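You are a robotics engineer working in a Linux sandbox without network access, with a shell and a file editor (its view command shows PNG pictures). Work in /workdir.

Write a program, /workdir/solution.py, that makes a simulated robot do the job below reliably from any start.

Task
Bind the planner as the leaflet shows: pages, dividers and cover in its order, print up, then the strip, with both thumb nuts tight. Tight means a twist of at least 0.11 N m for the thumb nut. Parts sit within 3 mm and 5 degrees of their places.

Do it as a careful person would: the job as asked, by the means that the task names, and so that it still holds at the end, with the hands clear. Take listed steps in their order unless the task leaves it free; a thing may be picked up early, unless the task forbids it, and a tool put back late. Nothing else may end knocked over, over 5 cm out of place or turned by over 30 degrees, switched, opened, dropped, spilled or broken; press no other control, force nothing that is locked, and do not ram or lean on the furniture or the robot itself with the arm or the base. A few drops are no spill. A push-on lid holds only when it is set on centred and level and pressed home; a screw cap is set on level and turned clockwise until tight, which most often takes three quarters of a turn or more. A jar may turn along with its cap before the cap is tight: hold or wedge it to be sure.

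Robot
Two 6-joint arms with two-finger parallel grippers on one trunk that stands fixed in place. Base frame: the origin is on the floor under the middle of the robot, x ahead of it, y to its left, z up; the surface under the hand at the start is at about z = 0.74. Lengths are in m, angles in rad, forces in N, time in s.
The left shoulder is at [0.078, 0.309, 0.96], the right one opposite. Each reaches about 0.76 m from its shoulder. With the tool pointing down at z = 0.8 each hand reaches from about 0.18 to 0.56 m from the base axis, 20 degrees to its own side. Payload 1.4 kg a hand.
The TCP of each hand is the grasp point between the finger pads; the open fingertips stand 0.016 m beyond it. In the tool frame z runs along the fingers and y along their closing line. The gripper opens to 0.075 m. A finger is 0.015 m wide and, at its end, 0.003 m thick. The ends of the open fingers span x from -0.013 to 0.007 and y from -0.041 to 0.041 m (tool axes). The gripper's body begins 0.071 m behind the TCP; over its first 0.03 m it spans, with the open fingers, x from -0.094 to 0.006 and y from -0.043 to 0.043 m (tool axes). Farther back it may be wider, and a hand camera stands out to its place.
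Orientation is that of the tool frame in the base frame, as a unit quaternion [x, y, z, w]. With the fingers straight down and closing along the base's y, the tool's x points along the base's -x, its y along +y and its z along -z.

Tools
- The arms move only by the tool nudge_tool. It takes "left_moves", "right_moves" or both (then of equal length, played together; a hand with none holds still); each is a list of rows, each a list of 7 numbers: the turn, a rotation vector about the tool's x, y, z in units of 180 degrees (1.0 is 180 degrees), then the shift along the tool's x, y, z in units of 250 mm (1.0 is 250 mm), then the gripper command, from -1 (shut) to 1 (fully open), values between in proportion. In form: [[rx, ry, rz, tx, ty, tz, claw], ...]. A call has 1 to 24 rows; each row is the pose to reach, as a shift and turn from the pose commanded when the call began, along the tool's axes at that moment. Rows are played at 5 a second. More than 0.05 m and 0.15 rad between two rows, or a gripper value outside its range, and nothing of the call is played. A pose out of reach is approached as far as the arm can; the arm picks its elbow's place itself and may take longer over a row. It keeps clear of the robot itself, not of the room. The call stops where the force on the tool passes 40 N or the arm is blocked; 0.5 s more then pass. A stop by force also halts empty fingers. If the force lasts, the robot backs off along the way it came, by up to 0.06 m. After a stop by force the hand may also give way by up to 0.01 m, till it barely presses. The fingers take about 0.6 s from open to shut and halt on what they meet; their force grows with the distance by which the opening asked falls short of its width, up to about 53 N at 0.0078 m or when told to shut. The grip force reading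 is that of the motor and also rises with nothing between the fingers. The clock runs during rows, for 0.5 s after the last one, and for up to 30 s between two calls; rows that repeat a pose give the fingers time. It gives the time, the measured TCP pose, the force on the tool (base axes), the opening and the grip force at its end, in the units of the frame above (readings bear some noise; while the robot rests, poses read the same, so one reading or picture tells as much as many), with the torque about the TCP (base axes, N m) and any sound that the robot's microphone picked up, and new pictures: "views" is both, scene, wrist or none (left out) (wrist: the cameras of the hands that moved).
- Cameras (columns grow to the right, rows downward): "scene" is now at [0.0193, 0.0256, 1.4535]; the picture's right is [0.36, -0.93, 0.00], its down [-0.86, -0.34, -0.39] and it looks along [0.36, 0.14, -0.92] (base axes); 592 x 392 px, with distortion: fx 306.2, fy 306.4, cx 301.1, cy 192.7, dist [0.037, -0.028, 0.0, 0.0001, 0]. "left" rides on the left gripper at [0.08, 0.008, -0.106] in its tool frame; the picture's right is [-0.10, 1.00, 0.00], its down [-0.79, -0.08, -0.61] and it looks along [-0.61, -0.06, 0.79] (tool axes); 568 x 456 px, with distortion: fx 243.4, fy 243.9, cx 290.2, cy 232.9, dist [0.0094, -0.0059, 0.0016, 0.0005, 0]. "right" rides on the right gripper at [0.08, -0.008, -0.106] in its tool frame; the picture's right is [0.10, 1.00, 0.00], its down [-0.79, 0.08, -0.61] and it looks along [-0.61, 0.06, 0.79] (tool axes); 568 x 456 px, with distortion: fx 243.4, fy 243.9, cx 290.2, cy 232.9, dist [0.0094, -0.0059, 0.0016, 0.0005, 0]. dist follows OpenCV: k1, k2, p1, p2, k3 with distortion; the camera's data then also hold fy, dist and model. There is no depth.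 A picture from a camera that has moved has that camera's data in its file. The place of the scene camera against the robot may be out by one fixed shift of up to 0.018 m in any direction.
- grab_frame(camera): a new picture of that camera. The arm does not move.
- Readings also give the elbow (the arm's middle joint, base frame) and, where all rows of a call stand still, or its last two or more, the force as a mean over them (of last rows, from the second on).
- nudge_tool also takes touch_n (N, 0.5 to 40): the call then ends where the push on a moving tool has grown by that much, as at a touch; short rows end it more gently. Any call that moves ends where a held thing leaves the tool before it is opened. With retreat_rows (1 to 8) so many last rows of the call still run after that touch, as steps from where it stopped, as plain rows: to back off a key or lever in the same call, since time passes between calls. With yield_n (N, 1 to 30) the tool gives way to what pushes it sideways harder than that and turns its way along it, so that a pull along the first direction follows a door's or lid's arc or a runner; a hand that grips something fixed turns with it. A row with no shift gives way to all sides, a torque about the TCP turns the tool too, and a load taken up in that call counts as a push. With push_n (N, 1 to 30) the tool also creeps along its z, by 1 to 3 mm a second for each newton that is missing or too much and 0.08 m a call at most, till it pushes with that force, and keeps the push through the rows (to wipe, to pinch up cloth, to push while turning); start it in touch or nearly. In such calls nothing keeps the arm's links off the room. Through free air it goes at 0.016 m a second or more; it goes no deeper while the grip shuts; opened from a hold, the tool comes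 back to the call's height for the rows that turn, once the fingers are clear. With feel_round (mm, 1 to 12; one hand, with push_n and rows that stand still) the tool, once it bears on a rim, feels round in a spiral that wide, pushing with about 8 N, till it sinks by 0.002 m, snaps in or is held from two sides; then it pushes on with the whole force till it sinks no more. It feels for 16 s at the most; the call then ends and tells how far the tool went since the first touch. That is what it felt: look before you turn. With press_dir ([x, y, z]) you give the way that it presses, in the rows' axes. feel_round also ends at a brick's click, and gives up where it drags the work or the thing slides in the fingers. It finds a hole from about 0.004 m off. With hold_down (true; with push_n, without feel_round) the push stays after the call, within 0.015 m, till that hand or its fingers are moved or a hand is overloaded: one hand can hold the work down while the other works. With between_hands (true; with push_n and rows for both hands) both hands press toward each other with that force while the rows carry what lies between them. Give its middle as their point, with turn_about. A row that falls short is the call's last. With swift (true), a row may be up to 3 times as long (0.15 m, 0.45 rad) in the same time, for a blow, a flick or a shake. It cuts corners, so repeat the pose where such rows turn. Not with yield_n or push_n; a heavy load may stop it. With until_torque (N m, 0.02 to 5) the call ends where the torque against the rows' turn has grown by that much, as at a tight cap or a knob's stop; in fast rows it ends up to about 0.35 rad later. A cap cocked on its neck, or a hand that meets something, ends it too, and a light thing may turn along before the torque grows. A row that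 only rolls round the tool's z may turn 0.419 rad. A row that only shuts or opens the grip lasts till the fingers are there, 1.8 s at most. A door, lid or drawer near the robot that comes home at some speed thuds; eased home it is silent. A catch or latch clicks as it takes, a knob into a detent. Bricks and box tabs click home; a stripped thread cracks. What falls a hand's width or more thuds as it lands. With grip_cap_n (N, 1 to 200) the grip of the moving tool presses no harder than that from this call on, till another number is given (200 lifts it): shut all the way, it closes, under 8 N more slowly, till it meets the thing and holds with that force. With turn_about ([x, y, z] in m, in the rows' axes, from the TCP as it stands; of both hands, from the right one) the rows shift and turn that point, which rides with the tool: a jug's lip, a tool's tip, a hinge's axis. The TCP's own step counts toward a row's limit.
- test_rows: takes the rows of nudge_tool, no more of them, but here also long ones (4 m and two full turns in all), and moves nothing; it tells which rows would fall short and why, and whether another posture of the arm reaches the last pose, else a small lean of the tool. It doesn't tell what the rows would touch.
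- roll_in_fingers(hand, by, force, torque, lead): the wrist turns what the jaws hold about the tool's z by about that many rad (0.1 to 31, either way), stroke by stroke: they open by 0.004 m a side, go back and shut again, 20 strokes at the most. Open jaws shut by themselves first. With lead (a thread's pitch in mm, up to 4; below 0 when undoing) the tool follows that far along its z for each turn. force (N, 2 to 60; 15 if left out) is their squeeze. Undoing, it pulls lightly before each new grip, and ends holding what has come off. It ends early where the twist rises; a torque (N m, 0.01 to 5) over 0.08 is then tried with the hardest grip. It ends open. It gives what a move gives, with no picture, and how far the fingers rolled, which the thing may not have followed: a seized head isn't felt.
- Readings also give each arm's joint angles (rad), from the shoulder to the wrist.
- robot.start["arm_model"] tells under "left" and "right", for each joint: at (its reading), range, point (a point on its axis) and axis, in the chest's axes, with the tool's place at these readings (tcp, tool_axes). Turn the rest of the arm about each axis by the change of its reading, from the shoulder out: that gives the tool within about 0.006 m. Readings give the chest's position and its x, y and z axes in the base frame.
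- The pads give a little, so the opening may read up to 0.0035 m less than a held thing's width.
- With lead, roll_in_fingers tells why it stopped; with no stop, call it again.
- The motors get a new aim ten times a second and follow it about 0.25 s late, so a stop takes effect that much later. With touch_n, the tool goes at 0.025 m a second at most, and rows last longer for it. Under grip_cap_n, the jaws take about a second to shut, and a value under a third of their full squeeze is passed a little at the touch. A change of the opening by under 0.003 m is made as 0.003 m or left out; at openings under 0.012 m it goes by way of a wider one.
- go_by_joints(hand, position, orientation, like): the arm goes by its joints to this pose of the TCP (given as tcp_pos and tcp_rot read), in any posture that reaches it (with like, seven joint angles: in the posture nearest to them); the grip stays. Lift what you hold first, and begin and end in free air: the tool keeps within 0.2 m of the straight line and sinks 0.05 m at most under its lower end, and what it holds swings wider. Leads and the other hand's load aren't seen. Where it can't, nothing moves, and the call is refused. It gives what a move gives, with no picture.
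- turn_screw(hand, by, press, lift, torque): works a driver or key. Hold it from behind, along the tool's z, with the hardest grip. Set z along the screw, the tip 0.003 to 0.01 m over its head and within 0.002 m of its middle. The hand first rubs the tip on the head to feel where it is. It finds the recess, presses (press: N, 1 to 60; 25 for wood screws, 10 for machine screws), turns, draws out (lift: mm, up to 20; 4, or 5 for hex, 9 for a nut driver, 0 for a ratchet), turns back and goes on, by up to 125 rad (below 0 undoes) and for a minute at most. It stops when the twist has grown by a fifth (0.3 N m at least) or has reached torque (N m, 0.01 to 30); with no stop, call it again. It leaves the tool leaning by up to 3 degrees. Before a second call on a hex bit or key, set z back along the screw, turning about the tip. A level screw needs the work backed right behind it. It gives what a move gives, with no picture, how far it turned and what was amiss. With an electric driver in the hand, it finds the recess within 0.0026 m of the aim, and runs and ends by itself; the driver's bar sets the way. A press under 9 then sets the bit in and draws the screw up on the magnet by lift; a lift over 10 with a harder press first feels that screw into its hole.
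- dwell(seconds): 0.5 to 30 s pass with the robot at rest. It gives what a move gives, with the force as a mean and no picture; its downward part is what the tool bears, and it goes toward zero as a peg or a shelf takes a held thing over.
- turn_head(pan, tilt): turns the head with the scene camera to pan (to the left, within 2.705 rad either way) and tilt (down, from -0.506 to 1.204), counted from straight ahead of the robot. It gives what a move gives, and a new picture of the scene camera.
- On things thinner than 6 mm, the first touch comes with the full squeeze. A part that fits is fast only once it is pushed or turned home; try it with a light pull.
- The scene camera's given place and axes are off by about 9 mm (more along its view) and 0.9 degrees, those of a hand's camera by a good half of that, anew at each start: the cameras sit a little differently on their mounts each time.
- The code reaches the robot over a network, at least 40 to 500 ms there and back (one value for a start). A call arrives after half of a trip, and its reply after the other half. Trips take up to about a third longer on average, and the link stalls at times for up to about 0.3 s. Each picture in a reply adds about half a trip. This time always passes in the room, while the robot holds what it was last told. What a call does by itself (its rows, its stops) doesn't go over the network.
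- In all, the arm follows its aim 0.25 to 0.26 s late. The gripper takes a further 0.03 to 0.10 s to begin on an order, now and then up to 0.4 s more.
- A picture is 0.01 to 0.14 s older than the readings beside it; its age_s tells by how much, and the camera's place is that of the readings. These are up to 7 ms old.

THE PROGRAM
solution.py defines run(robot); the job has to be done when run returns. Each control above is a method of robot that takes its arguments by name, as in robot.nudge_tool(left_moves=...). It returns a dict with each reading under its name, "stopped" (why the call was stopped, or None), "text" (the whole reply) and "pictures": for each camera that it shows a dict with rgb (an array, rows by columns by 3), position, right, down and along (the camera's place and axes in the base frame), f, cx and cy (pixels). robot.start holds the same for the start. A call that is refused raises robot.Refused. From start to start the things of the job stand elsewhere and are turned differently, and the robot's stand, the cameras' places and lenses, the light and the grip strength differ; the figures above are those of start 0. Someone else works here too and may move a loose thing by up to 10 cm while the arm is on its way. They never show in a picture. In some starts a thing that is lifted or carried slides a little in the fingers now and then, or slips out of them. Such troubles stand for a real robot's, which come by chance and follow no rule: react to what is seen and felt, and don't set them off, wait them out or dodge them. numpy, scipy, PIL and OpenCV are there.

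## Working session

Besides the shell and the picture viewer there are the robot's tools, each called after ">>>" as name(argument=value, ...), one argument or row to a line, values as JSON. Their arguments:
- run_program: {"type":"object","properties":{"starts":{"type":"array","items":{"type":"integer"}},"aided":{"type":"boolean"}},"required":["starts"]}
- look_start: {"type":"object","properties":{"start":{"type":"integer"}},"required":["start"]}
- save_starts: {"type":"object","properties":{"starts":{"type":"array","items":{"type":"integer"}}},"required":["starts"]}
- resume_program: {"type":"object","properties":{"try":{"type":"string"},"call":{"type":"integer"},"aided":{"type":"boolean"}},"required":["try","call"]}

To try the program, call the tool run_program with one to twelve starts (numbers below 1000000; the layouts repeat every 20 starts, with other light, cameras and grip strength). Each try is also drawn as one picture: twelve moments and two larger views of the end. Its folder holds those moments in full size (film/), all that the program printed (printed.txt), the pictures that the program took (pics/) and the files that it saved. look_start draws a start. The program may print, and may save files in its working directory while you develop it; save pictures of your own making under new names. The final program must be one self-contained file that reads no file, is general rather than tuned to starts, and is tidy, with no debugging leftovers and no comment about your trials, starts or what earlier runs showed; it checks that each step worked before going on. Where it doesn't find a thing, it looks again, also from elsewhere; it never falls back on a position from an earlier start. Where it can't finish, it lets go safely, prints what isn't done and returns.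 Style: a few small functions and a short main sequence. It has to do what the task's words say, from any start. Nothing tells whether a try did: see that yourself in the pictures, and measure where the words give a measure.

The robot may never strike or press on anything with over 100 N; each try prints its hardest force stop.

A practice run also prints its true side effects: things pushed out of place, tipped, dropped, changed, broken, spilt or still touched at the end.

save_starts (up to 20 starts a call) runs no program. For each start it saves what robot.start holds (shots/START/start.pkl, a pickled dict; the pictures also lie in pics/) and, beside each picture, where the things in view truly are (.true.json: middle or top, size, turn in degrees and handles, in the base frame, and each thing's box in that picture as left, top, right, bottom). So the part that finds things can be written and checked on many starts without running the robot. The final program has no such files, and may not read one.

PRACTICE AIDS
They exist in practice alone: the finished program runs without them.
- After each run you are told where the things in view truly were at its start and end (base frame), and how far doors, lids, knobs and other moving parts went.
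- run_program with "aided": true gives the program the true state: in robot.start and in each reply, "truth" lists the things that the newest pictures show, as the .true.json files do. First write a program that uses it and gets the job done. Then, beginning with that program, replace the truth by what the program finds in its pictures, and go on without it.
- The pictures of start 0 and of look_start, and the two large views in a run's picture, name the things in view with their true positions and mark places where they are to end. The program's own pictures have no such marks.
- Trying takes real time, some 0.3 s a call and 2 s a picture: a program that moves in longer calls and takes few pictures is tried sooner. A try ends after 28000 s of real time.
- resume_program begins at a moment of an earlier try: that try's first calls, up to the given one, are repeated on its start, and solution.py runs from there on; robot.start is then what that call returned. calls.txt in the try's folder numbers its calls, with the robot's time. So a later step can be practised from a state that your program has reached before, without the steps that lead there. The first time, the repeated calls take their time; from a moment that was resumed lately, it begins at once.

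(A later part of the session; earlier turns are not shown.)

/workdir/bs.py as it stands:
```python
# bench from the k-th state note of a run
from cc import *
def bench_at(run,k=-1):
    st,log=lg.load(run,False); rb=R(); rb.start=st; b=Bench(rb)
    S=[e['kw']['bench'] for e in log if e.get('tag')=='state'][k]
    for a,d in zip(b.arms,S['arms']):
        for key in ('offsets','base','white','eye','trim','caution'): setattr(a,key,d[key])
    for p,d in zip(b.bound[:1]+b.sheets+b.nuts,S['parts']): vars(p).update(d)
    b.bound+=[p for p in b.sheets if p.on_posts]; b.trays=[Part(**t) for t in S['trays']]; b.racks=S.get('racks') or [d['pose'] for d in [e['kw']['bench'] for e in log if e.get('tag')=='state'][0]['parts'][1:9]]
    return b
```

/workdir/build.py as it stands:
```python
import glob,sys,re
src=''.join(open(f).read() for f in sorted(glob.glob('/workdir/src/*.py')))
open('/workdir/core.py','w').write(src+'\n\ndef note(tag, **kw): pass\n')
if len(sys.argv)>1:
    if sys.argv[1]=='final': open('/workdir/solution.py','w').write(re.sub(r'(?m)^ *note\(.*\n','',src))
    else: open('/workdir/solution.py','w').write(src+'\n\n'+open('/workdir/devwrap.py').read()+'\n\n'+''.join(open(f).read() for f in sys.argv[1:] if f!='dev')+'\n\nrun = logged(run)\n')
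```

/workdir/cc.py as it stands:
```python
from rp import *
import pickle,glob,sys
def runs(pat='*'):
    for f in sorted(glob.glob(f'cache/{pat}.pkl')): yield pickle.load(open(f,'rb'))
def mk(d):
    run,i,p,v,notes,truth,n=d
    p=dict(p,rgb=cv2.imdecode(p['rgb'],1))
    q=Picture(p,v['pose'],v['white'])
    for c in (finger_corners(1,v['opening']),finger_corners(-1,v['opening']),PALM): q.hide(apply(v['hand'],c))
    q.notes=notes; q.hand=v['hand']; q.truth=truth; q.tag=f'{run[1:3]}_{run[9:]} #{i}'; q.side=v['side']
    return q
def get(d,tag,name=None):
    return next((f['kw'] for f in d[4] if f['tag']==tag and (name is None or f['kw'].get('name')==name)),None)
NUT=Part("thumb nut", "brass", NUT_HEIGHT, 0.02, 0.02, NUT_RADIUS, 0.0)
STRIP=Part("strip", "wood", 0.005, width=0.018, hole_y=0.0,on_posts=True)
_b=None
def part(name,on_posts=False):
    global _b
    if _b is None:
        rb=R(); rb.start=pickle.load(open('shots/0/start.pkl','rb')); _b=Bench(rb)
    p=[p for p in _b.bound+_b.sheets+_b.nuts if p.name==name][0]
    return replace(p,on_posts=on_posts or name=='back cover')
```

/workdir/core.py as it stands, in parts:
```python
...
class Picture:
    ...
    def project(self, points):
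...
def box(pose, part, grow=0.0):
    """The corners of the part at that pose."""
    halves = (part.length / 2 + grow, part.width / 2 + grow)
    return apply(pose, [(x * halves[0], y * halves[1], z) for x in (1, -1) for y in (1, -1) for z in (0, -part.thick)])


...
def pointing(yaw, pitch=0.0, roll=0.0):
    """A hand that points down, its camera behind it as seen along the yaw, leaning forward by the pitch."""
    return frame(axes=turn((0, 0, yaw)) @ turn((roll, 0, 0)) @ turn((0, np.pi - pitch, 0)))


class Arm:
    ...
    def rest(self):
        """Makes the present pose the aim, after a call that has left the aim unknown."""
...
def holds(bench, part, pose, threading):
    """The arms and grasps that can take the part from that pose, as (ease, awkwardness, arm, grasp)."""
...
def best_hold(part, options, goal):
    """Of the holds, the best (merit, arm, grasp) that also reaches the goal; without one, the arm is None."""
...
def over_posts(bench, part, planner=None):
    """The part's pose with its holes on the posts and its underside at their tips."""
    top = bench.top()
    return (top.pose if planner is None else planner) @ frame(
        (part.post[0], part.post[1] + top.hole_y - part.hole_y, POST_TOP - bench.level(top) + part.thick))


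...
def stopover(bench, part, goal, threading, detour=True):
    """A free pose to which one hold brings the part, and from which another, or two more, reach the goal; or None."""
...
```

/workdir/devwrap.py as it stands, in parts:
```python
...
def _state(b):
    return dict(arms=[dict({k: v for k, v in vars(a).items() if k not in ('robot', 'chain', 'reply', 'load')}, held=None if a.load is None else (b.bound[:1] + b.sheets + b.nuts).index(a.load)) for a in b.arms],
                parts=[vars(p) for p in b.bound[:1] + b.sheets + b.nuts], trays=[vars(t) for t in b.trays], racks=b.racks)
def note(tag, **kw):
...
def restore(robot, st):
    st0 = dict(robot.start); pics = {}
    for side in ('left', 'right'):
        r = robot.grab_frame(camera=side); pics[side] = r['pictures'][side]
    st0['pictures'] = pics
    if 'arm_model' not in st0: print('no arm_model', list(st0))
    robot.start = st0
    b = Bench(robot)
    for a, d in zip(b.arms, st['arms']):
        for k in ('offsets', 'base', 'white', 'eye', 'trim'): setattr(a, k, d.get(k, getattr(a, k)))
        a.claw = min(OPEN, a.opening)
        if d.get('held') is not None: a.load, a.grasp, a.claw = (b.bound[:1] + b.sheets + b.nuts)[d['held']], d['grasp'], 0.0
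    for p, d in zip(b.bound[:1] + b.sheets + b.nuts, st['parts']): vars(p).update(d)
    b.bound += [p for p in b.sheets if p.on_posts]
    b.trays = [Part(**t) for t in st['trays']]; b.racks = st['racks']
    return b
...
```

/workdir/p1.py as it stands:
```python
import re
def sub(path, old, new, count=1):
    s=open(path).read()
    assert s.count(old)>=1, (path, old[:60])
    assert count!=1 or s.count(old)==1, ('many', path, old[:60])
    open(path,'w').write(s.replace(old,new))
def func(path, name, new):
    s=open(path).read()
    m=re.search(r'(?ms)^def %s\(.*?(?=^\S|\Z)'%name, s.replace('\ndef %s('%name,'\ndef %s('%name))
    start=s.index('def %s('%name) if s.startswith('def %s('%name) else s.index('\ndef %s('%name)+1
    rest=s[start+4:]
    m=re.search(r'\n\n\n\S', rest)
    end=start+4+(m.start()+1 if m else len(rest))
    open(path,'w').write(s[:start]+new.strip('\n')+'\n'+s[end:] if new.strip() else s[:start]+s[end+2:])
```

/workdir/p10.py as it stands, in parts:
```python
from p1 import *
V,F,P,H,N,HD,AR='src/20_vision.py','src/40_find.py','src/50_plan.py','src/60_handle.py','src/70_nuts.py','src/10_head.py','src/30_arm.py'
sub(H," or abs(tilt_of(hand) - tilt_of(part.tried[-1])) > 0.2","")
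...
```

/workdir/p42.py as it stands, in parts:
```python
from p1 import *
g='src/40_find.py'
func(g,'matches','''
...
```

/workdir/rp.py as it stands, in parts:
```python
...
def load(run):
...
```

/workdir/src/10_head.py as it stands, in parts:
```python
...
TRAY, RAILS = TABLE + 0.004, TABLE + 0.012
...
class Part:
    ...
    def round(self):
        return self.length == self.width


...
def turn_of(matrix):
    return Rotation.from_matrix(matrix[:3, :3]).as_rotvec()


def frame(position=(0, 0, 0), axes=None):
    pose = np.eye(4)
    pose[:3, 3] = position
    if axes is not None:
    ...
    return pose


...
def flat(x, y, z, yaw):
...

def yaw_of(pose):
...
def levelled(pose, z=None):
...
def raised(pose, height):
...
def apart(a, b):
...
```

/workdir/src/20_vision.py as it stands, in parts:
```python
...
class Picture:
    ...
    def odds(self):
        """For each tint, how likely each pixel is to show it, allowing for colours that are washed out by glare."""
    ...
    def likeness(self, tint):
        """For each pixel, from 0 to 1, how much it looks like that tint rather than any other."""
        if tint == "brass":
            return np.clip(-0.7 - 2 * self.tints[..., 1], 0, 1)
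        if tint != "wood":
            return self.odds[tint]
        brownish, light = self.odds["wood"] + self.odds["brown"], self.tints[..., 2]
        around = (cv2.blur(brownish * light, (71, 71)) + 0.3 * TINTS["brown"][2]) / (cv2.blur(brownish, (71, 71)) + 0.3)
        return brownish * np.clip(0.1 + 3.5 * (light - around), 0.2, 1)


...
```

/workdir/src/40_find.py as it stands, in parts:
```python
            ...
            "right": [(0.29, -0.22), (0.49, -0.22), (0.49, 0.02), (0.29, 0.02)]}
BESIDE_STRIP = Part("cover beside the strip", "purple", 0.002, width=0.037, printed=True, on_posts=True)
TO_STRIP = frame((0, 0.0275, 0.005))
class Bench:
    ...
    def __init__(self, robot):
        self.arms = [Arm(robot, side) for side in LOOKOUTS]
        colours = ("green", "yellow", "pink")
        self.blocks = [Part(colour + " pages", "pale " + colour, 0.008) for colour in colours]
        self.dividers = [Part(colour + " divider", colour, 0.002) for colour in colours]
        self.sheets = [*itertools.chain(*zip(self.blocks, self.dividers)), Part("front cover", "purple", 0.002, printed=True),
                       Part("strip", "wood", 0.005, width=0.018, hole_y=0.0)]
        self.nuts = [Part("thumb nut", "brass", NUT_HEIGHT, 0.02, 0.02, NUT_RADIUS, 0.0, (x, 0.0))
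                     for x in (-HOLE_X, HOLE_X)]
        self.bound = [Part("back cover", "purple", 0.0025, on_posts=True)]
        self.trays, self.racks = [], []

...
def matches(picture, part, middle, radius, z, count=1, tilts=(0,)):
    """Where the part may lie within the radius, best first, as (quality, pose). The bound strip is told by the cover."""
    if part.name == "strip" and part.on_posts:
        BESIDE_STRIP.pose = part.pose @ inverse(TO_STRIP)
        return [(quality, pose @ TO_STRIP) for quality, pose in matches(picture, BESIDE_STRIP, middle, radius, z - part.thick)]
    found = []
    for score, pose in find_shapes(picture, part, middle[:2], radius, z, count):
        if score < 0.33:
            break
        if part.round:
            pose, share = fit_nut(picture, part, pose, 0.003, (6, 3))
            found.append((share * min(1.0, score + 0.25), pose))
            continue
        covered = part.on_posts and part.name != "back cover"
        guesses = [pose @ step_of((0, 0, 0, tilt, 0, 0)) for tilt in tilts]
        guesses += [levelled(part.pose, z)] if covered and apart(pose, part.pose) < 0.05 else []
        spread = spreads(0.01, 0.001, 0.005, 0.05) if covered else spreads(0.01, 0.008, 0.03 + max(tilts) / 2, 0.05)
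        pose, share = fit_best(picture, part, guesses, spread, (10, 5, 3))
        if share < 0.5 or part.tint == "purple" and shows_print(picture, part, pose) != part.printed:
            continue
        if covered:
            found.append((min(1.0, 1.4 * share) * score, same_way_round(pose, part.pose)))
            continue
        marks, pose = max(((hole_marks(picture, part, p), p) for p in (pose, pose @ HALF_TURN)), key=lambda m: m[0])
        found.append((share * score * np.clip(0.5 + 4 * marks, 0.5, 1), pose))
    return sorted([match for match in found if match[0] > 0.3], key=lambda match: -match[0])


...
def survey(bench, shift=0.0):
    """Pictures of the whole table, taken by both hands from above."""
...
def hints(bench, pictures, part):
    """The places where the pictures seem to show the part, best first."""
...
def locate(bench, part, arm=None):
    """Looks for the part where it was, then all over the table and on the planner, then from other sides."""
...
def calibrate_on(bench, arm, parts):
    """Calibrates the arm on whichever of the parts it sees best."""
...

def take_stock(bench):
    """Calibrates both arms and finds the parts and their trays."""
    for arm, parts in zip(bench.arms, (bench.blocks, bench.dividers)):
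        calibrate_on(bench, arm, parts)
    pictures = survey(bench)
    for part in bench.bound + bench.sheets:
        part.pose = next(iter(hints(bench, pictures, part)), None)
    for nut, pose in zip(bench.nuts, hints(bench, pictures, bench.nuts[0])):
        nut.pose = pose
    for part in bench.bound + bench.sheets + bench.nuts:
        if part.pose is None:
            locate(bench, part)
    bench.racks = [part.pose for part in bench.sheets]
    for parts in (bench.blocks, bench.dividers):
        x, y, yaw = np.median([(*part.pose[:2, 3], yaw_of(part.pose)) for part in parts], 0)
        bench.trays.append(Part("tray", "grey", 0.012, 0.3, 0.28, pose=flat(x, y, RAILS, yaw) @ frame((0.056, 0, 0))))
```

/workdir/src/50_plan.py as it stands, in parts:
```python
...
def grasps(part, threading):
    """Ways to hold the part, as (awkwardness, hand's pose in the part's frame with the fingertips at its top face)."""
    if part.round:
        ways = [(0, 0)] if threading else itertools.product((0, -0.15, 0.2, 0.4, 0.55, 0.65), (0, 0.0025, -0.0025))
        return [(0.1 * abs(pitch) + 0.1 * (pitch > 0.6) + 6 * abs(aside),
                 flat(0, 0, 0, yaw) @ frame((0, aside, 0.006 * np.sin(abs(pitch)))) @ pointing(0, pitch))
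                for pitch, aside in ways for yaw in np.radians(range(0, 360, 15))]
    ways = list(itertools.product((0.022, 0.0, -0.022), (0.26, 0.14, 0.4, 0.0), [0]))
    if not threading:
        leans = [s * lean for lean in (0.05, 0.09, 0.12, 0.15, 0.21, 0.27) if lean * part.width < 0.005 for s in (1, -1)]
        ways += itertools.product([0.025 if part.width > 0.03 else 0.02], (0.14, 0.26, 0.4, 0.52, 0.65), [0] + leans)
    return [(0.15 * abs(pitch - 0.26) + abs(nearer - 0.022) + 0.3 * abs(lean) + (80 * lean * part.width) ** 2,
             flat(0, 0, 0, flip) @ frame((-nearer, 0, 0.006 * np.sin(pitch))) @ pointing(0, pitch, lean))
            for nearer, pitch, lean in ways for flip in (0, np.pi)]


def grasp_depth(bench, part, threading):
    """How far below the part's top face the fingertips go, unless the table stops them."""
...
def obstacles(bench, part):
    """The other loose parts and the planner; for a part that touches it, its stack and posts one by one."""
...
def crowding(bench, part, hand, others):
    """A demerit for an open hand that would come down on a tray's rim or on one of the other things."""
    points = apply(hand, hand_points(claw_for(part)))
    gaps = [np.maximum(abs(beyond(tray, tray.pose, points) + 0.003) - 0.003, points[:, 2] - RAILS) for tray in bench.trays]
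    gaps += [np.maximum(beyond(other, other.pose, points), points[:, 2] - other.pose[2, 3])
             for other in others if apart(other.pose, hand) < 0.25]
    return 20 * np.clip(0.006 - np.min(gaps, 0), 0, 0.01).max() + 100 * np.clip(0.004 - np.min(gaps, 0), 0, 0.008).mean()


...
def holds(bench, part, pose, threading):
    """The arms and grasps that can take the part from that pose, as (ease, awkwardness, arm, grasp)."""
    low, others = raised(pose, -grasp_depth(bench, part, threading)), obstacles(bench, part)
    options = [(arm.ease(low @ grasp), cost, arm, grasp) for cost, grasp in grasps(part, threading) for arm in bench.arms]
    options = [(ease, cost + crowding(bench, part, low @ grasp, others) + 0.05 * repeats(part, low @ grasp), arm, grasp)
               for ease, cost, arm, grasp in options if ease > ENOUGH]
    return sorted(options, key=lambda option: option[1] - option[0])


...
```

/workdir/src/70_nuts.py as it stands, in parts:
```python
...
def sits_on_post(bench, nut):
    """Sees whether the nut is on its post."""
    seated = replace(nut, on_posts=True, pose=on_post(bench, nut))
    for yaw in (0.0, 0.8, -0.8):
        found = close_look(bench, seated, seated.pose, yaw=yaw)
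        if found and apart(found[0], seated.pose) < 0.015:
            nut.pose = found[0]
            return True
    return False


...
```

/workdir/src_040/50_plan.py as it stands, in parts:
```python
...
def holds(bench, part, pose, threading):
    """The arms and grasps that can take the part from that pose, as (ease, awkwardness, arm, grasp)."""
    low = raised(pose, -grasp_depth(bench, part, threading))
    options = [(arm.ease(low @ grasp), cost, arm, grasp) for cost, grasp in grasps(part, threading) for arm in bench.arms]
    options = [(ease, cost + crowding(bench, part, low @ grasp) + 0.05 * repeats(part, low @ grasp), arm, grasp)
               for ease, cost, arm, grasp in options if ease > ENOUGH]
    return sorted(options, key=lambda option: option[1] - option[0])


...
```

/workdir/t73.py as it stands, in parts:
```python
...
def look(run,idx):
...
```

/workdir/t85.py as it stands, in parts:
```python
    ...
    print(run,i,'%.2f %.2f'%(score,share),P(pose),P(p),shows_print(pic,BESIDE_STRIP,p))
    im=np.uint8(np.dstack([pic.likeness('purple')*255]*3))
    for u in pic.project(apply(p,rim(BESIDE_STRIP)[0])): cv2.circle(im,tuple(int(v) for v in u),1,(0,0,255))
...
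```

View /workdir/v/b.png

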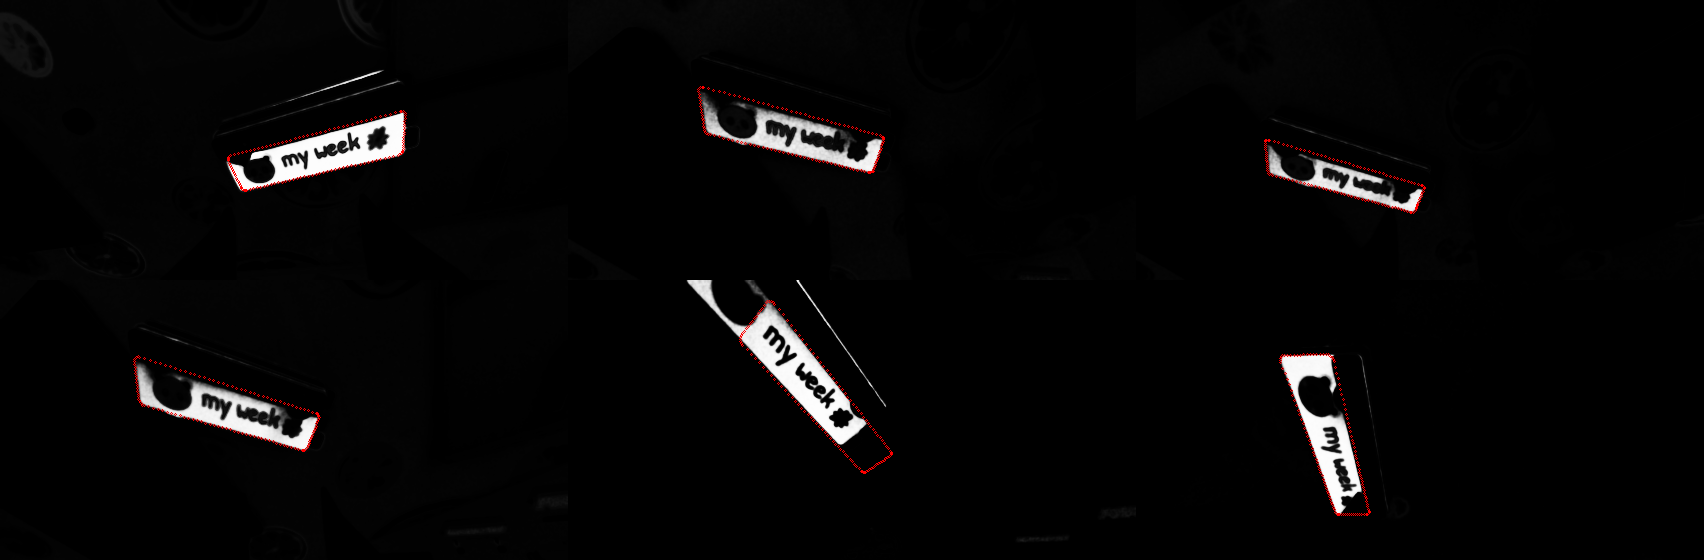

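```bash
cd /workdir && cat > p43.py <<'E'
from p1 import *
g='src/40_find.py'
sub('src/20_vision.py','''        if tint != "wood":
            return self.odds[tint]
''','''        if tint == "purple with print":
            patch = cv2.morphologyEx(np.minimum(2 * self.odds["purple"], 1), cv2.MORPH_OPEN, np.ones((5, 5)))
            return cv2.morphologyEx(patch, cv2.MORPH_CLOSE, cv2.getStructuringElement(cv2.MORPH_ELLIPSE, (51, 51)))
        if tint != "wood":
            return self.odds[tint]
''')
sub(g,'"purple", 0.002, width=0.037, printed=True, on_posts=True)','"purple with print", 0.002, width=0.037, on_posts=True)')
sub(g,'if share < 0.5 or part.tint','if share < (0.35 if covered else 0.5) or part.tint')
sub(g,'min(1.0, 1.4 * share) * score','min(1.0, 1.6 * share) * score')
E
python3 p43.py && python3 build.py && sed -i "s/im=np.uint8(np.dstack(\[pic.likeness('purple')/im=np.uint8(np.dstack([pic.likeness('purple with print')/" t85.py && rm -f v/b.png && python3 t85.py && python3 t84.py | tail -17 && python3 t83.py 043_start63 043_start64 043_start68 043_start74 | grep -v "start63 4[2-9]\|start63 5" | sed 's/old.*NEW//' | cut -c1-90
```

```text
037_start21 282 0.89 0.60 (517 293 34.5 96d t0.00) (518 295 33.9 97d t0.00) True
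038_start34 248 0.75 0.69 (400 136 34.5 52d t0.00) (398 138 34.6 52d t0.00) True
038_start34 250 0.68 0.70 (402 137 34.5 52d t0.00) (397 139 34.4 52d t0.00) True
038_start25 244 0.78 0.66 (428 67 34.5 44d t0.00) (427 68 35.0 43d t0.00) True
040_start41 231 0.70 0.67 (384 70 34.5 4d t0.00) (383 72 34.6 5d t0.00) True
043_start63 302 0.76 0.51 (357 41 34.5 148d t0.00) (359 41 34.4 148d t0.00) True
037_start20 #241 0.77(1)
037_start21 #282 none
037_start27 #269 0.85(20)
037_start29 #243 0.90(1)
037_start31 #274 0.84(15)
037_start32 #235 0.73(30)
037_start36 #288 0.85(3)
037_start39 #204 0.91(60) #208 0.93(57) #212 0.91(55) #216 0.93(53)
038_start22 #183 0.88(5) #269 0.65(2)
038_start25 #205 0.81(7) #244 0.78(2)
038_start26 #190 0.88(6) #227 0.81(2)
038_start30 #169 0.87(7) #227 0.88(2)
038_start33 #183 0.91(8) #237 0.93(2)
038_start34 #198 0.80(8) #248 0.75(2) #249 0.79(1) #250 0.68(1)
038_start39 #172 0.83(3) #209 0.85(0) #210 0.84(0)
040_start40 #207 0.87(64) #208 0.95(60) #269 0.79(3)
040_start41 #178 0.84(8) #231 0.71(3)
start63 152  0.92 (418 83 39.9 -3d t0.00) [-20.4 -79.   15.8]
start63 171  0.86 (415 79 40.0 -5d t0.00) [-51.4   1.5  20. ]
start63 196  0.83 (414 74 39.8 -3d t0.00) [-51.2   1.7  20.3] [53.7  0.5 16.7]
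start63 264  0.87 (391 32 40.4 -33d t0.00) [-51.9   0.3  15.9] [52.9  1.2 17.5]
start63 284  0.72 (367 101 40.6 -4d t0.00) [53.1  0.7 16.7]
start63 285  0.88 (368 101 39.7 -5d t0.00) [-51.6   0.7  16.5] [52.6  0.9 17.4]
start63 286  0.88 (368 102 39.7 -4d t0.00) [-51.5   0.7  16.5] [52.8  0.8 17.3]
start63 295  0.80 (372 136 38.9 18d t0.00) [-51.5   1.2  17.2] [52.4  1.3 18.4]
start63 302  0.63 (374 64 39.4 -32d t0.00) [-52.7   1.   16. ] [53.5  1.6 17.4]
start63 303  0.89 (374 64 39.8 -32d t0.00) [-51.7   0.4  16.5] [52.6  1.1 18.5]
start63 304  0.87 (376 63 39.6 -32d t0.00) [-53.1   0.4  16.6] [52.2  1.1 17.7]
start63 311  0.81 (367 122 39.9 4d t0.00) [52.9  0.8 17.1]
start63 320  0.88 (367 121 39.6 4d t0.00) [-51.6   0.8  16.6] [53.   1.  17.3]
start63 321  0.89 (367 121 39.6 4d t0.00) [-51.5   0.7  16.3] [52.8  1.1 17.1]
start63 367   
start63 376  0.90 (441 318 39.7 57d t0.00) [-49.9   4.9  21.4] [58.5  4.3 20.5]
start63 377  0.87 (441 318 39.8 57d t0.00) [57.2  4.7 22.6] [-50.4   4.5  20.3]
start63 398   
start63 407  0.88 (361 141 39.6 -13d t0.00) [-51.8   0.3  16.2] [51.8  1.  18.7]
start63 408  0.90 (360 142 39.6 -13d t0.00) [-51.7   0.3  16.5] [52.   0.8 18.5]
start64 217  0.78 (419 282 38.8 0d t0.00) 
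start64 235  0.69 (414 283 38.4 -0d t0.00) [-51.7   0.3  20.9]
start64 253  0.69 (413 284 38.5 2d t0.00) [-51.6   0.4  20.4] [52.2  0.2 18.6]
start64 263  0.90 (469 338 39.7 -21d t0.00) [-51.3  -0.7  18.1] [53.7  0.4 16.7]
start64 272  0.77 (470 338 40.7 -21d t0.00) [-51.4  -0.8  19. ] [52.6 -0.7 17.8]
start64 273  0.91 (469 338 39.1 -21d t0.00) [-51.9  -0.8  18.9] [52.  -0.4 18.1]
start64 274  0.80 (470 338 40.5 -21d t0.00) [-51.6  -0.9  19. ] [52.7 -0.4 17.2]
start64 275  0.80 (470 338 40.7 -21d t0.00) [-51.3  -1.   18.8] [52.6 -0.6 17.6]
start64 282  0.66 (470 256 39.3 23d t0.00) [-51.3   1.4  19.5] [52.7  0.4 18.5]
start64 283  0.83 (468 256 39.0 23d t0.00) [-51.6   0.9  20.5] [53.  -0.4 16.8]
start64 284  0.84 (468 256 39.0 23d t0.00) [-51.6   1.   20.2] [51.7  0.5 19.4]
start64 291  0.77 (472 312 38.9 -13d t0.00) [-52.6  -0.1  19.7] [52.   0.3 17.6]
start64 292  0.66 (473 312 38.7 -14d t0.00) [51.6  0.2 18.3]
start64 293  0.77 (471 313 38.8 -14d t0.00) [-52.    0.2  19.9] [52.   0.1 18.2]
start64 300  0.77 (468 358 38.6 -32d t0.00) [-52.8  -0.7  21. ] [51.1  0.2 19. ]
start64 301  0.78 (468 358 40.5 -32d t0.00) [-52.1  -0.4  19.4] [52.3  0.1 17. ]
start64 302  0.79 (467 357 40.3 -32d t0.00) [-51.6  -0.2  18.3] [52.3  0.1 16.9]
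start64 309   
start64 318  0.86 (471 247 39.0 14d t0.00) [-52.3   1.1  20.7] [52.6  0.9 17.2]
start64 319  0.84 (471 247 39.5 15d t0.00) [-52.2   0.9  20.4] [52.4 -0.  17.5]
start64 327  0.75 (471 311 38.6 -16d t0.00) [50.6 -0.2 19.3] [-53.    0.5  18.2]
start64 328  0.62 (471 310 39.3 -15d t0.00) [51.3  0.  18.4]
start64 329  0.77 (469 311 38.9 -15d t0.00) [-52.5   0.2  19.9] [51.9  0.1 17.5]
start64 334  0.79 (470 311 39.1 -16d t0.00) [-52.4  -0.4  20. ] [51.9 -0.1 17.7]
start64 357  0.81 (470 332 40.6 -28d t0.00) [52.  -0.  17.1] [-65.   17.7  15.4]
start64 429  0.82 (473 309 40.0 -46d t0.00) [-52.1  -0.   15.2] [52.1 -0.2 17.8]
start68 157  0.90 (296 207 39.1 76d t0.00) 
start68 176  0.88 (297 206 39.4 71d t0.00) [-51.4  -0.3  18.3]
start68 196  0.88 (300 206 39.3 73d t0.00) [52.4 -0.1 18.2] [-51.5  -0.4  17.5]
start68 237  0.86 (325 180 38.4 50d t0.00) [52.4  0.3 18.2] [-50.8   1.3  16.9]
start74 134  0.93 (346 176 39.3 11d t0.00) 
start74 154  0.89 (346 174 39.3 5d t0.00) [-51.6   0.6  20.8]
start74 160  0.92 (345 174 39.4 6d t0.00) [-51.5   0.7  21.4]
start74 182  0.88 (345 169 39.3 8d t0.00) [-51.9   0.7  20.7] [53.3  0.3 16.2]
start74 229  0.91 (338 147 39.4 4d t0.00) [-51.8   1.4  17.6] [52.1  0.9 18.7]
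```

View /workdir/v/b.png

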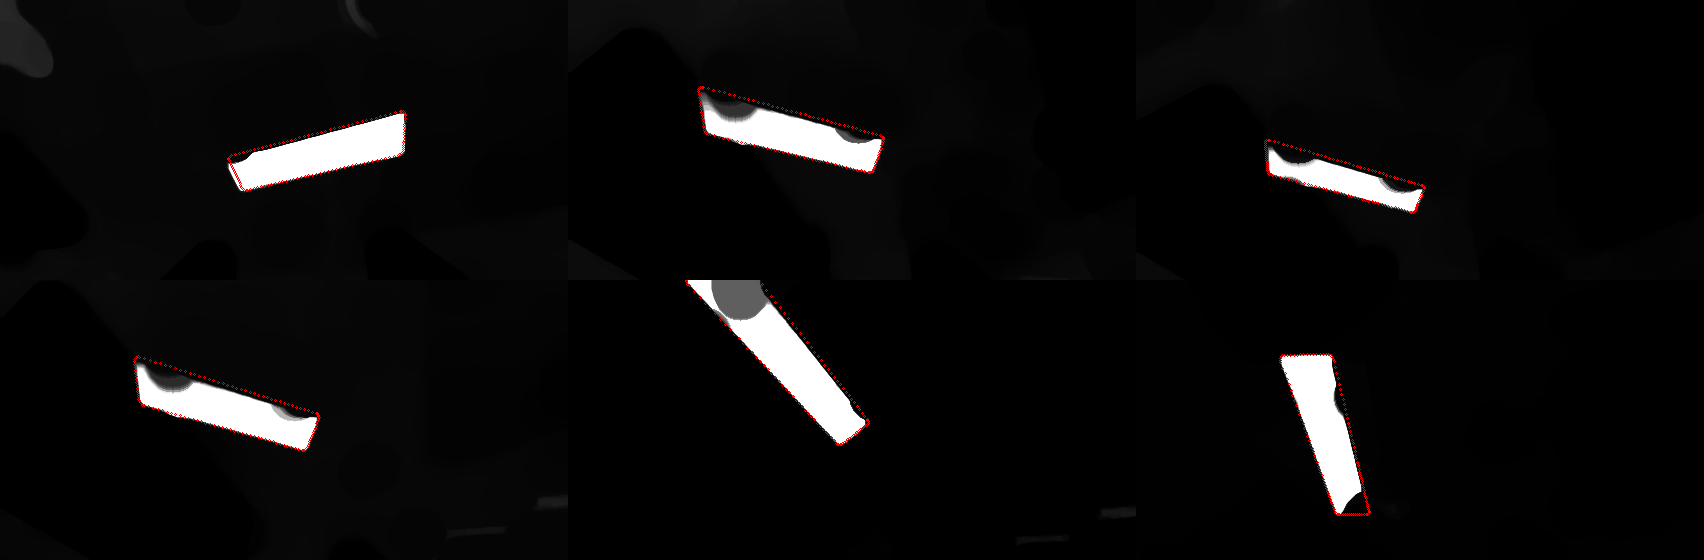

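```bash
cd /workdir && cat > p44.py <<'E'
from p1 import *
g='src/40_find.py'; h='src/50_plan.py'; n='src/70_nuts.py'
sub(n,"if found and apart(found[0], seated.pose) < 0.015:","if found and apart(found[0], seated.pose) < (0.025 if nut.on_posts else 0.011):")
sub(g,"self.trays, self.racks = [], []","self.trays, self.racks, self.rails = [], [], []")
sub(g,"    bench.racks = [part.pose for part in bench.sheets]\n","""    bench.racks = [part.pose for part in bench.sheets]
    for part, side in itertools.product(bench.sheets, (1, -1)):
        pose = levelled(part.pose, RAILS) @ frame((side * (0.043 if part.width > 0.03 else 0.036), 0, 0))
        bench.rails.append(Part("rail", "wood", 0.008, 0.007, part.width + 0.034, 0.001, pose=pose))
""")
sub(h,"""        ways += itertools.product([0.025 if part.width > 0.03 else 0.02], (0.14, 0.26, 0.4, 0.52, 0.65), [0] + leans)
""","""        places = [0.025 if part.width > 0.03 else 0.02] + ([0.008, 0.033] if part.tried else [])
        ways += itertools.product(places, (0.14, 0.26, 0.4, 0.52, 0.65), [0] + leans)
""")
sub(h,'''would come down on a tray's rim or on one of the other things."""''','''would come down on a tray's rim or rail, or on one of the other things."""''')
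sub(h,"for other in others if apart(other.pose, hand) < 0.25]","for other in others if apart(other.pose, hand) < 0.25]")
sub(h,"    low, others = raised(pose, -grasp_depth(bench, part, threading)), obstacles(bench, part)\n","    low = raised(pose, -grasp_depth(bench, part, threading))\n    others = obstacles(bench, part) + [rail for rail in bench.rails if apart(rail.pose, pose) < 0.075]\n")
sub('devwrap.py',"racks=b.racks)","racks=b.racks, rails=[vars(t) for t in b.rails])")
sub('devwrap.py',"b.racks = st['racks']","b.racks = st['racks']; b.rails = [Part(**t) for t in st.get('rails', [])]")
E
python3 p44.py && python3 build.py && cat dry.py | head -60; grep -o '"name": "[^"]*"' shots/3/pics/*scene*.true.json | sort -u | head -40
```

```text
# offline dry run of the planning for layouts: python3 dry.py 0 1 2
from t13 import *
out=[]
def fake_shift(bench,part,goal):
    m,a,g=best_hold(part,holds(bench,part,part.pose,False),goal)
    if a is None: raise Trouble('no way')
    out.append('%s%.2f>'%(a.side[0],a.ease(raised(part.pose,-grasp_depth(bench,part,False))@g))); part.pose=goal
core.shift=fake_shift
def fake_rake(bench,part):
    arm=min(bench.arms, key=lambda a: a.polar(part.pose[:3, 3])[1])
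    far = np.sign(np.sin(arm.polar(part.pose[:3, 3])[0] - yaw_of(part.pose)))
    edge = levelled(part.pose) @ flat(0, far * (part.width / 2 + .011), 0, far * np.pi / 2)
    out.append('RAKE'+str([round(arm.ease(edge@pointing(0,p)),2) for p in (.26,.4,.52,.65)]))
    part.pose=part.pose@frame((0,-far*.022,0))
core.rake=fake_rake
for s in map(int,sys.argv[1:]):
    out.clear()
    try: b=bench_of(s)
    except KeyError as e: print(s,'missing',e); continue
    b.racks=[p.pose for p in b.sheets]
    try:
        W=work_pose(b); top=b.top()
        if W is not top.pose: hold_for(b,top,W,False); fake_shift(b,top,W)
        out.append('W(%.2f %.2f %.0f) '%(*W[:2,3],np.degrees(yaw_of(W))))
        for p in b.sheets+b.nuts:
            g=over_posts(b,p)
            if p.round: bring_nearer(b,p,g,True)
            a,gr=hold_for(b,p,g,True)
            out.append('%s%.2f '%(a.side[0],min(a.ease(a.placing(p,g,gr)),a.ease(raised(p.pose,-grasp_depth(b,p,True))@gr))))
            p.on_posts=True
            if p.round: out.append(str(max([len(stroke_for(b,a,g[:3,3]-(.01,0,.011),f)) for f in (0,1)] for a in b.arms))+' ')
            else: p.pose=raised(g,b.level(b.top())-POST_TOP); b.bound.append(p)
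    except (Missing,Trouble) as e: out.append('FAIL %s'%e)
    print('%2d'%s,''.join(out).replace('0.','.'),flush=True)
"name": "binding strip"
"name": "brown divider tray"
"name": "green divider"
"name": "green page block"
"name": "grey page tray"
"name": "pink divider"
"name": "pink page block"
"name": "planner back cover"
"name": "planner front cover"
"name": "thumb nut"
"name": "yellow divider"
"name": "yellow page block"
```

```bash
cd /workdir && cat > t86.py <<'E'
from bs import *
import t73
def add_rails(b):
    for part,rack in zip(b.sheets,b.racks):
        for side in (1,-1):
            pose = levelled(rack, RAILS) @ frame((side * (0.043 if part.width > 0.03 else 0.036), 0, 0))
            b.rails.append(Part("rail", "wood", 0.008, 0.007, part.width + 0.034, 0.001, pose=pose))
if __name__=='__main__':
    run='043_start64'; b=bench_at(run,7); add_rails(b); ims=[]
    st,log=lg.load(run,False); i=-1; idx=[]
    for e in log:
        if e['call']!='note': i+=len(e['r'].get('pictures') or {})
        elif e['tag']=='inspect' and e['kw']['name'] in('yellow pages','pink divider','front cover','strip'): idx.append(i)
    for i in idx[:3]+[135,141,199]:
        pic=t73.look(run,i); im=pic.rgb[...,::-1].astype(np.uint8).copy()
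        for r in b.rails:
            cv2.polylines(im,[pic.project(box(r.pose,r)[[0,2,6,4]]).round().astype(np.int32)],True,(255,0,0))
        ims.append(im[:300])
    cv2.imwrite('v/b.png',np.vstack([np.hstack(ims[:3]),np.hstack(ims[3:6])]))
    s=b.sheets[7]
    for pose in (flat(.608,-.004,.757,np.radians(90)),flat(.614,-.016,.757,np.radians(87)),flat(.622,-.016,.757,np.radians(87))):
        s.pose=pose; s.tried=[np.eye(4)]
        goal=stopover(b,s,over_posts(b,s),True)
        if goal is None: print('rake'); continue
        m,a,g=best_hold(s,holds(b,s,s.pose,False),goal)
        print(m,a.side,(g[:3,3]*1e3).round(1),turn_of(g@pointing(0)).round(2),((pose@g)[:3,3]*1e3).round())
E
rm -f v/b.png; python3 t86.py
```

```text
-0.0594920526997495 right [-8.   0.   3.6] [-0.2  -0.65  0.07] [608. -12. 761.]
-0.08626712326052977 right [-33.    0.    3.6] [-0.2  -0.65  0.07] [612. -49. 761.]
-0.13394685369369735 right [-33.    0.    3.6] [-0.2  -0.65  0.07] [620. -49. 761.]
```

View /workdir/v/b.png

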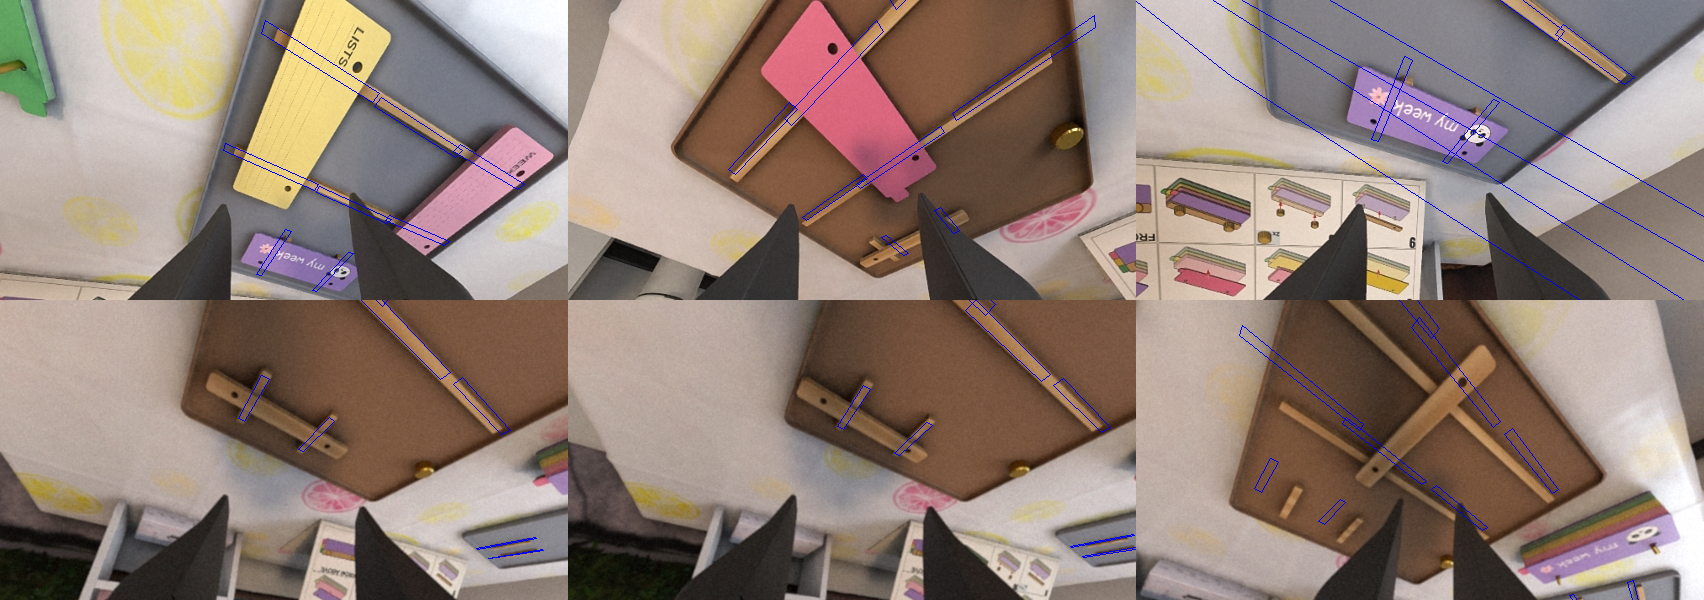

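```bash
cd /workdir && cat > p45.py <<'E'
from p1 import *
g='src/40_find.py'
func(g,'take_stock','''
def map_trays(bench):
    """Tells from the sheets where their trays stand, and the rails on which they rest."""
    bench.racks = [part.pose for part in bench.sheets]
    for part, side in itertools.product(bench.sheets, (1, -1)):
        pose = levelled(part.pose, RAILS) @ frame((side * (0.043 if part.width > 0.03 else 0.037), 0, 0))
        bench.rails.append(Part("rail", "wood", 0.008, 0.006, part.width + 0.034, 0.001, pose=pose))
    for parts in (bench.blocks, bench.dividers):
        x, y, yaw = np.median([(*part.pose[:2, 3], yaw_of(part.pose)) for part in parts], 0)
        bench.trays.append(Part("tray", "grey", 0.012, 0.3, 0.28, pose=flat(x, y, RAILS, yaw) @ frame((0.056, 0, 0))))


def take_stock(bench):
    """Calibrates both arms and finds the parts and their trays."""
    for arm, parts in zip(bench.arms, (bench.blocks, bench.dividers)):
        calibrate_on(bench, arm, parts)
    pictures = survey(bench)
    for part in bench.bound + bench.sheets:
        part.pose = next(iter(hints(bench, pictures, part)), None)
    for nut, pose in zip(bench.nuts, hints(bench, pictures, bench.nuts[0])):
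        nut.pose = pose
    for part in bench.bound + bench.sheets + bench.nuts:
        if part.pose is None:
            locate(bench, part)
    map_trays(bench)
''')
sub('dry.py',"    b.racks=[p.pose for p in b.sheets]\n","    b.trays=[]; map_trays(b)\n    if __import__('os').environ.get('NORAIL'): b.rails=[]\n")
sub('dry.py',"out.append('%s%.2f '%(a.side[0],min(","out.append('%s%d/%.2f '%(a.side[0],round(1e3*np.linalg.norm(gr[:2,3])),min(")
E
python3 p45.py && python3 build.py && (python3 dry.py 0 3 4 6 8 12 14 > d1.txt 2>&1 & NORAIL=1 python3 dry.py 0 3 4 6 8 12 14 > d2.txt 2>&1; wait; paste -d'\n' d1.txt d2.txt)
```

```text
 0 l.25>r.25>W(.28 .15 -45) l22/.25 r22/.24 l22/.24 l22/.25 l22/.25 r22/.25 l22/.25 r22/.18 l.25>l0/.25 [29, 11] r.25>l0/.25 [35, 11] 
 0 l.25>r.25>W(.28 .15 -45) l22/.25 r22/.24 l22/.24 l22/.25 l22/.25 r22/.25 l22/.25 r22/.24 l.25>l0/.25 [29, 11] r.25>l0/.25 [35, 11] 
 3 r.25>W(.42 .07 0) l22/.25 r22/.25 l22/.25 r22/.25 l22/.25 r22/.25 RAKE[np.float64(-.08), np.float64(-.08), np.float64(.21), .25]RAKE[np.float64(-.08), np.float64(.13), .25, .25]l22/.15 r.21>r22/.24 l.25>l0/.25 [35, 11] l.24>l0/.18 [35, 11] 
 3 r.25>W(.42 .07 0) l22/.25 r22/.25 l22/.25 r22/.25 l22/.25 r22/.25 RAKE[np.float64(-.08), np.float64(-.08), np.float64(.21), .25]RAKE[np.float64(-.08), np.float64(.13), .25, .25]l22/.15 r.21>r22/.24 l.25>l0/.25 [35, 11] l.24>l0/.18 [35, 11] 
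 4 l.25>l.25>W(.43 .27 0) l22/.25 l22/.25 l22/.25 l22/.25 l22/.25 l22/.25 l.06>l22/.07 l.22>l22/.25 r.25>l0/.25 [35, 11] l.25>l0/.25 [35, 11] 
 4 l.25>l.25>W(.43 .27 0) l22/.25 l22/.25 l22/.25 l22/.25 l22/.25 l22/.25 l.06>l22/.07 l.22>l22/.25 r.25>l0/.25 [35, 11] l.25>l0/.25 [35, 11] 
 6 l.25>l.25>W(.37 .13 0) l22/.25 r22/.20 l22/.25 l22/.25 l22/.25 l22/.25 l0/.11 r.22>l22/.25 l.19>l0/.25 [35, 11] l.25>l0/.25 [35, 11] 
 6 l.25>l.25>W(.37 .13 0) l22/.25 r22/.20 l22/.25 l22/.25 l22/.25 l22/.25 l0/.11 r.25>l22/.25 l.19>l0/.25 [35, 11] l.25>l0/.25 [35, 11] 
 8 l.25>W(.32 .21 -120) l22/.25 l22/.16 l22/.25 l22/.25 l22/.25 l22/.25 l22/.25 r22/.05 r.25>l0/.25 [35, 11] l.25>l0/.25 [35, 11] 
 8 l.25>W(.32 .21 -120) l22/.25 l22/.16 l22/.25 l22/.25 l22/.25 l22/.25 l22/.25 r22/.05 r.25>l0/.25 [35, 11] l.25>l0/.25 [35, 11] 
12 l.25>W(.29 .30 90) l22/.25 l22/.19 l22/.25 l22/.25 l22/.25 l22/.25 l22/.25 l22/.25 l.25>l0/.25 [35, 11] l.25>l0/.25 [35, 11] 
12 l.25>W(.29 .30 90) l22/.25 l22/.19 l22/.25 l22/.25 l22/.25 l22/.25 l22/.25 l22/.25 l.25>l0/.25 [35, 11] l.25>l0/.25 [35, 11] 
14 W(.45 .22 -16) l22/.25 l22/.10 l22/.25 l22/.25 l22/.25 l22/.25 RAKE[np.float64(-.08), np.float64(.15), .25, .25]l22/.19 r.22>l22/.25 l.25>l0/.25 [35, 11] l.25>l0/.25 [35, 11] 
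14 W(.45 .22 -16) l22/.25 l22/.10 l22/.25 l22/.25 l22/.25 l22/.25 RAKE[np.float64(-.08), np.float64(.15), .25, .25]l22/.19 r.25>l22/.25 l.25>l0/.25 [35, 11] l.25>l0/.25 [35, 11] 
```

```bash
cd /workdir && python3 build.py dev && python3 -c "import solution"
```

```text
(no output)
```

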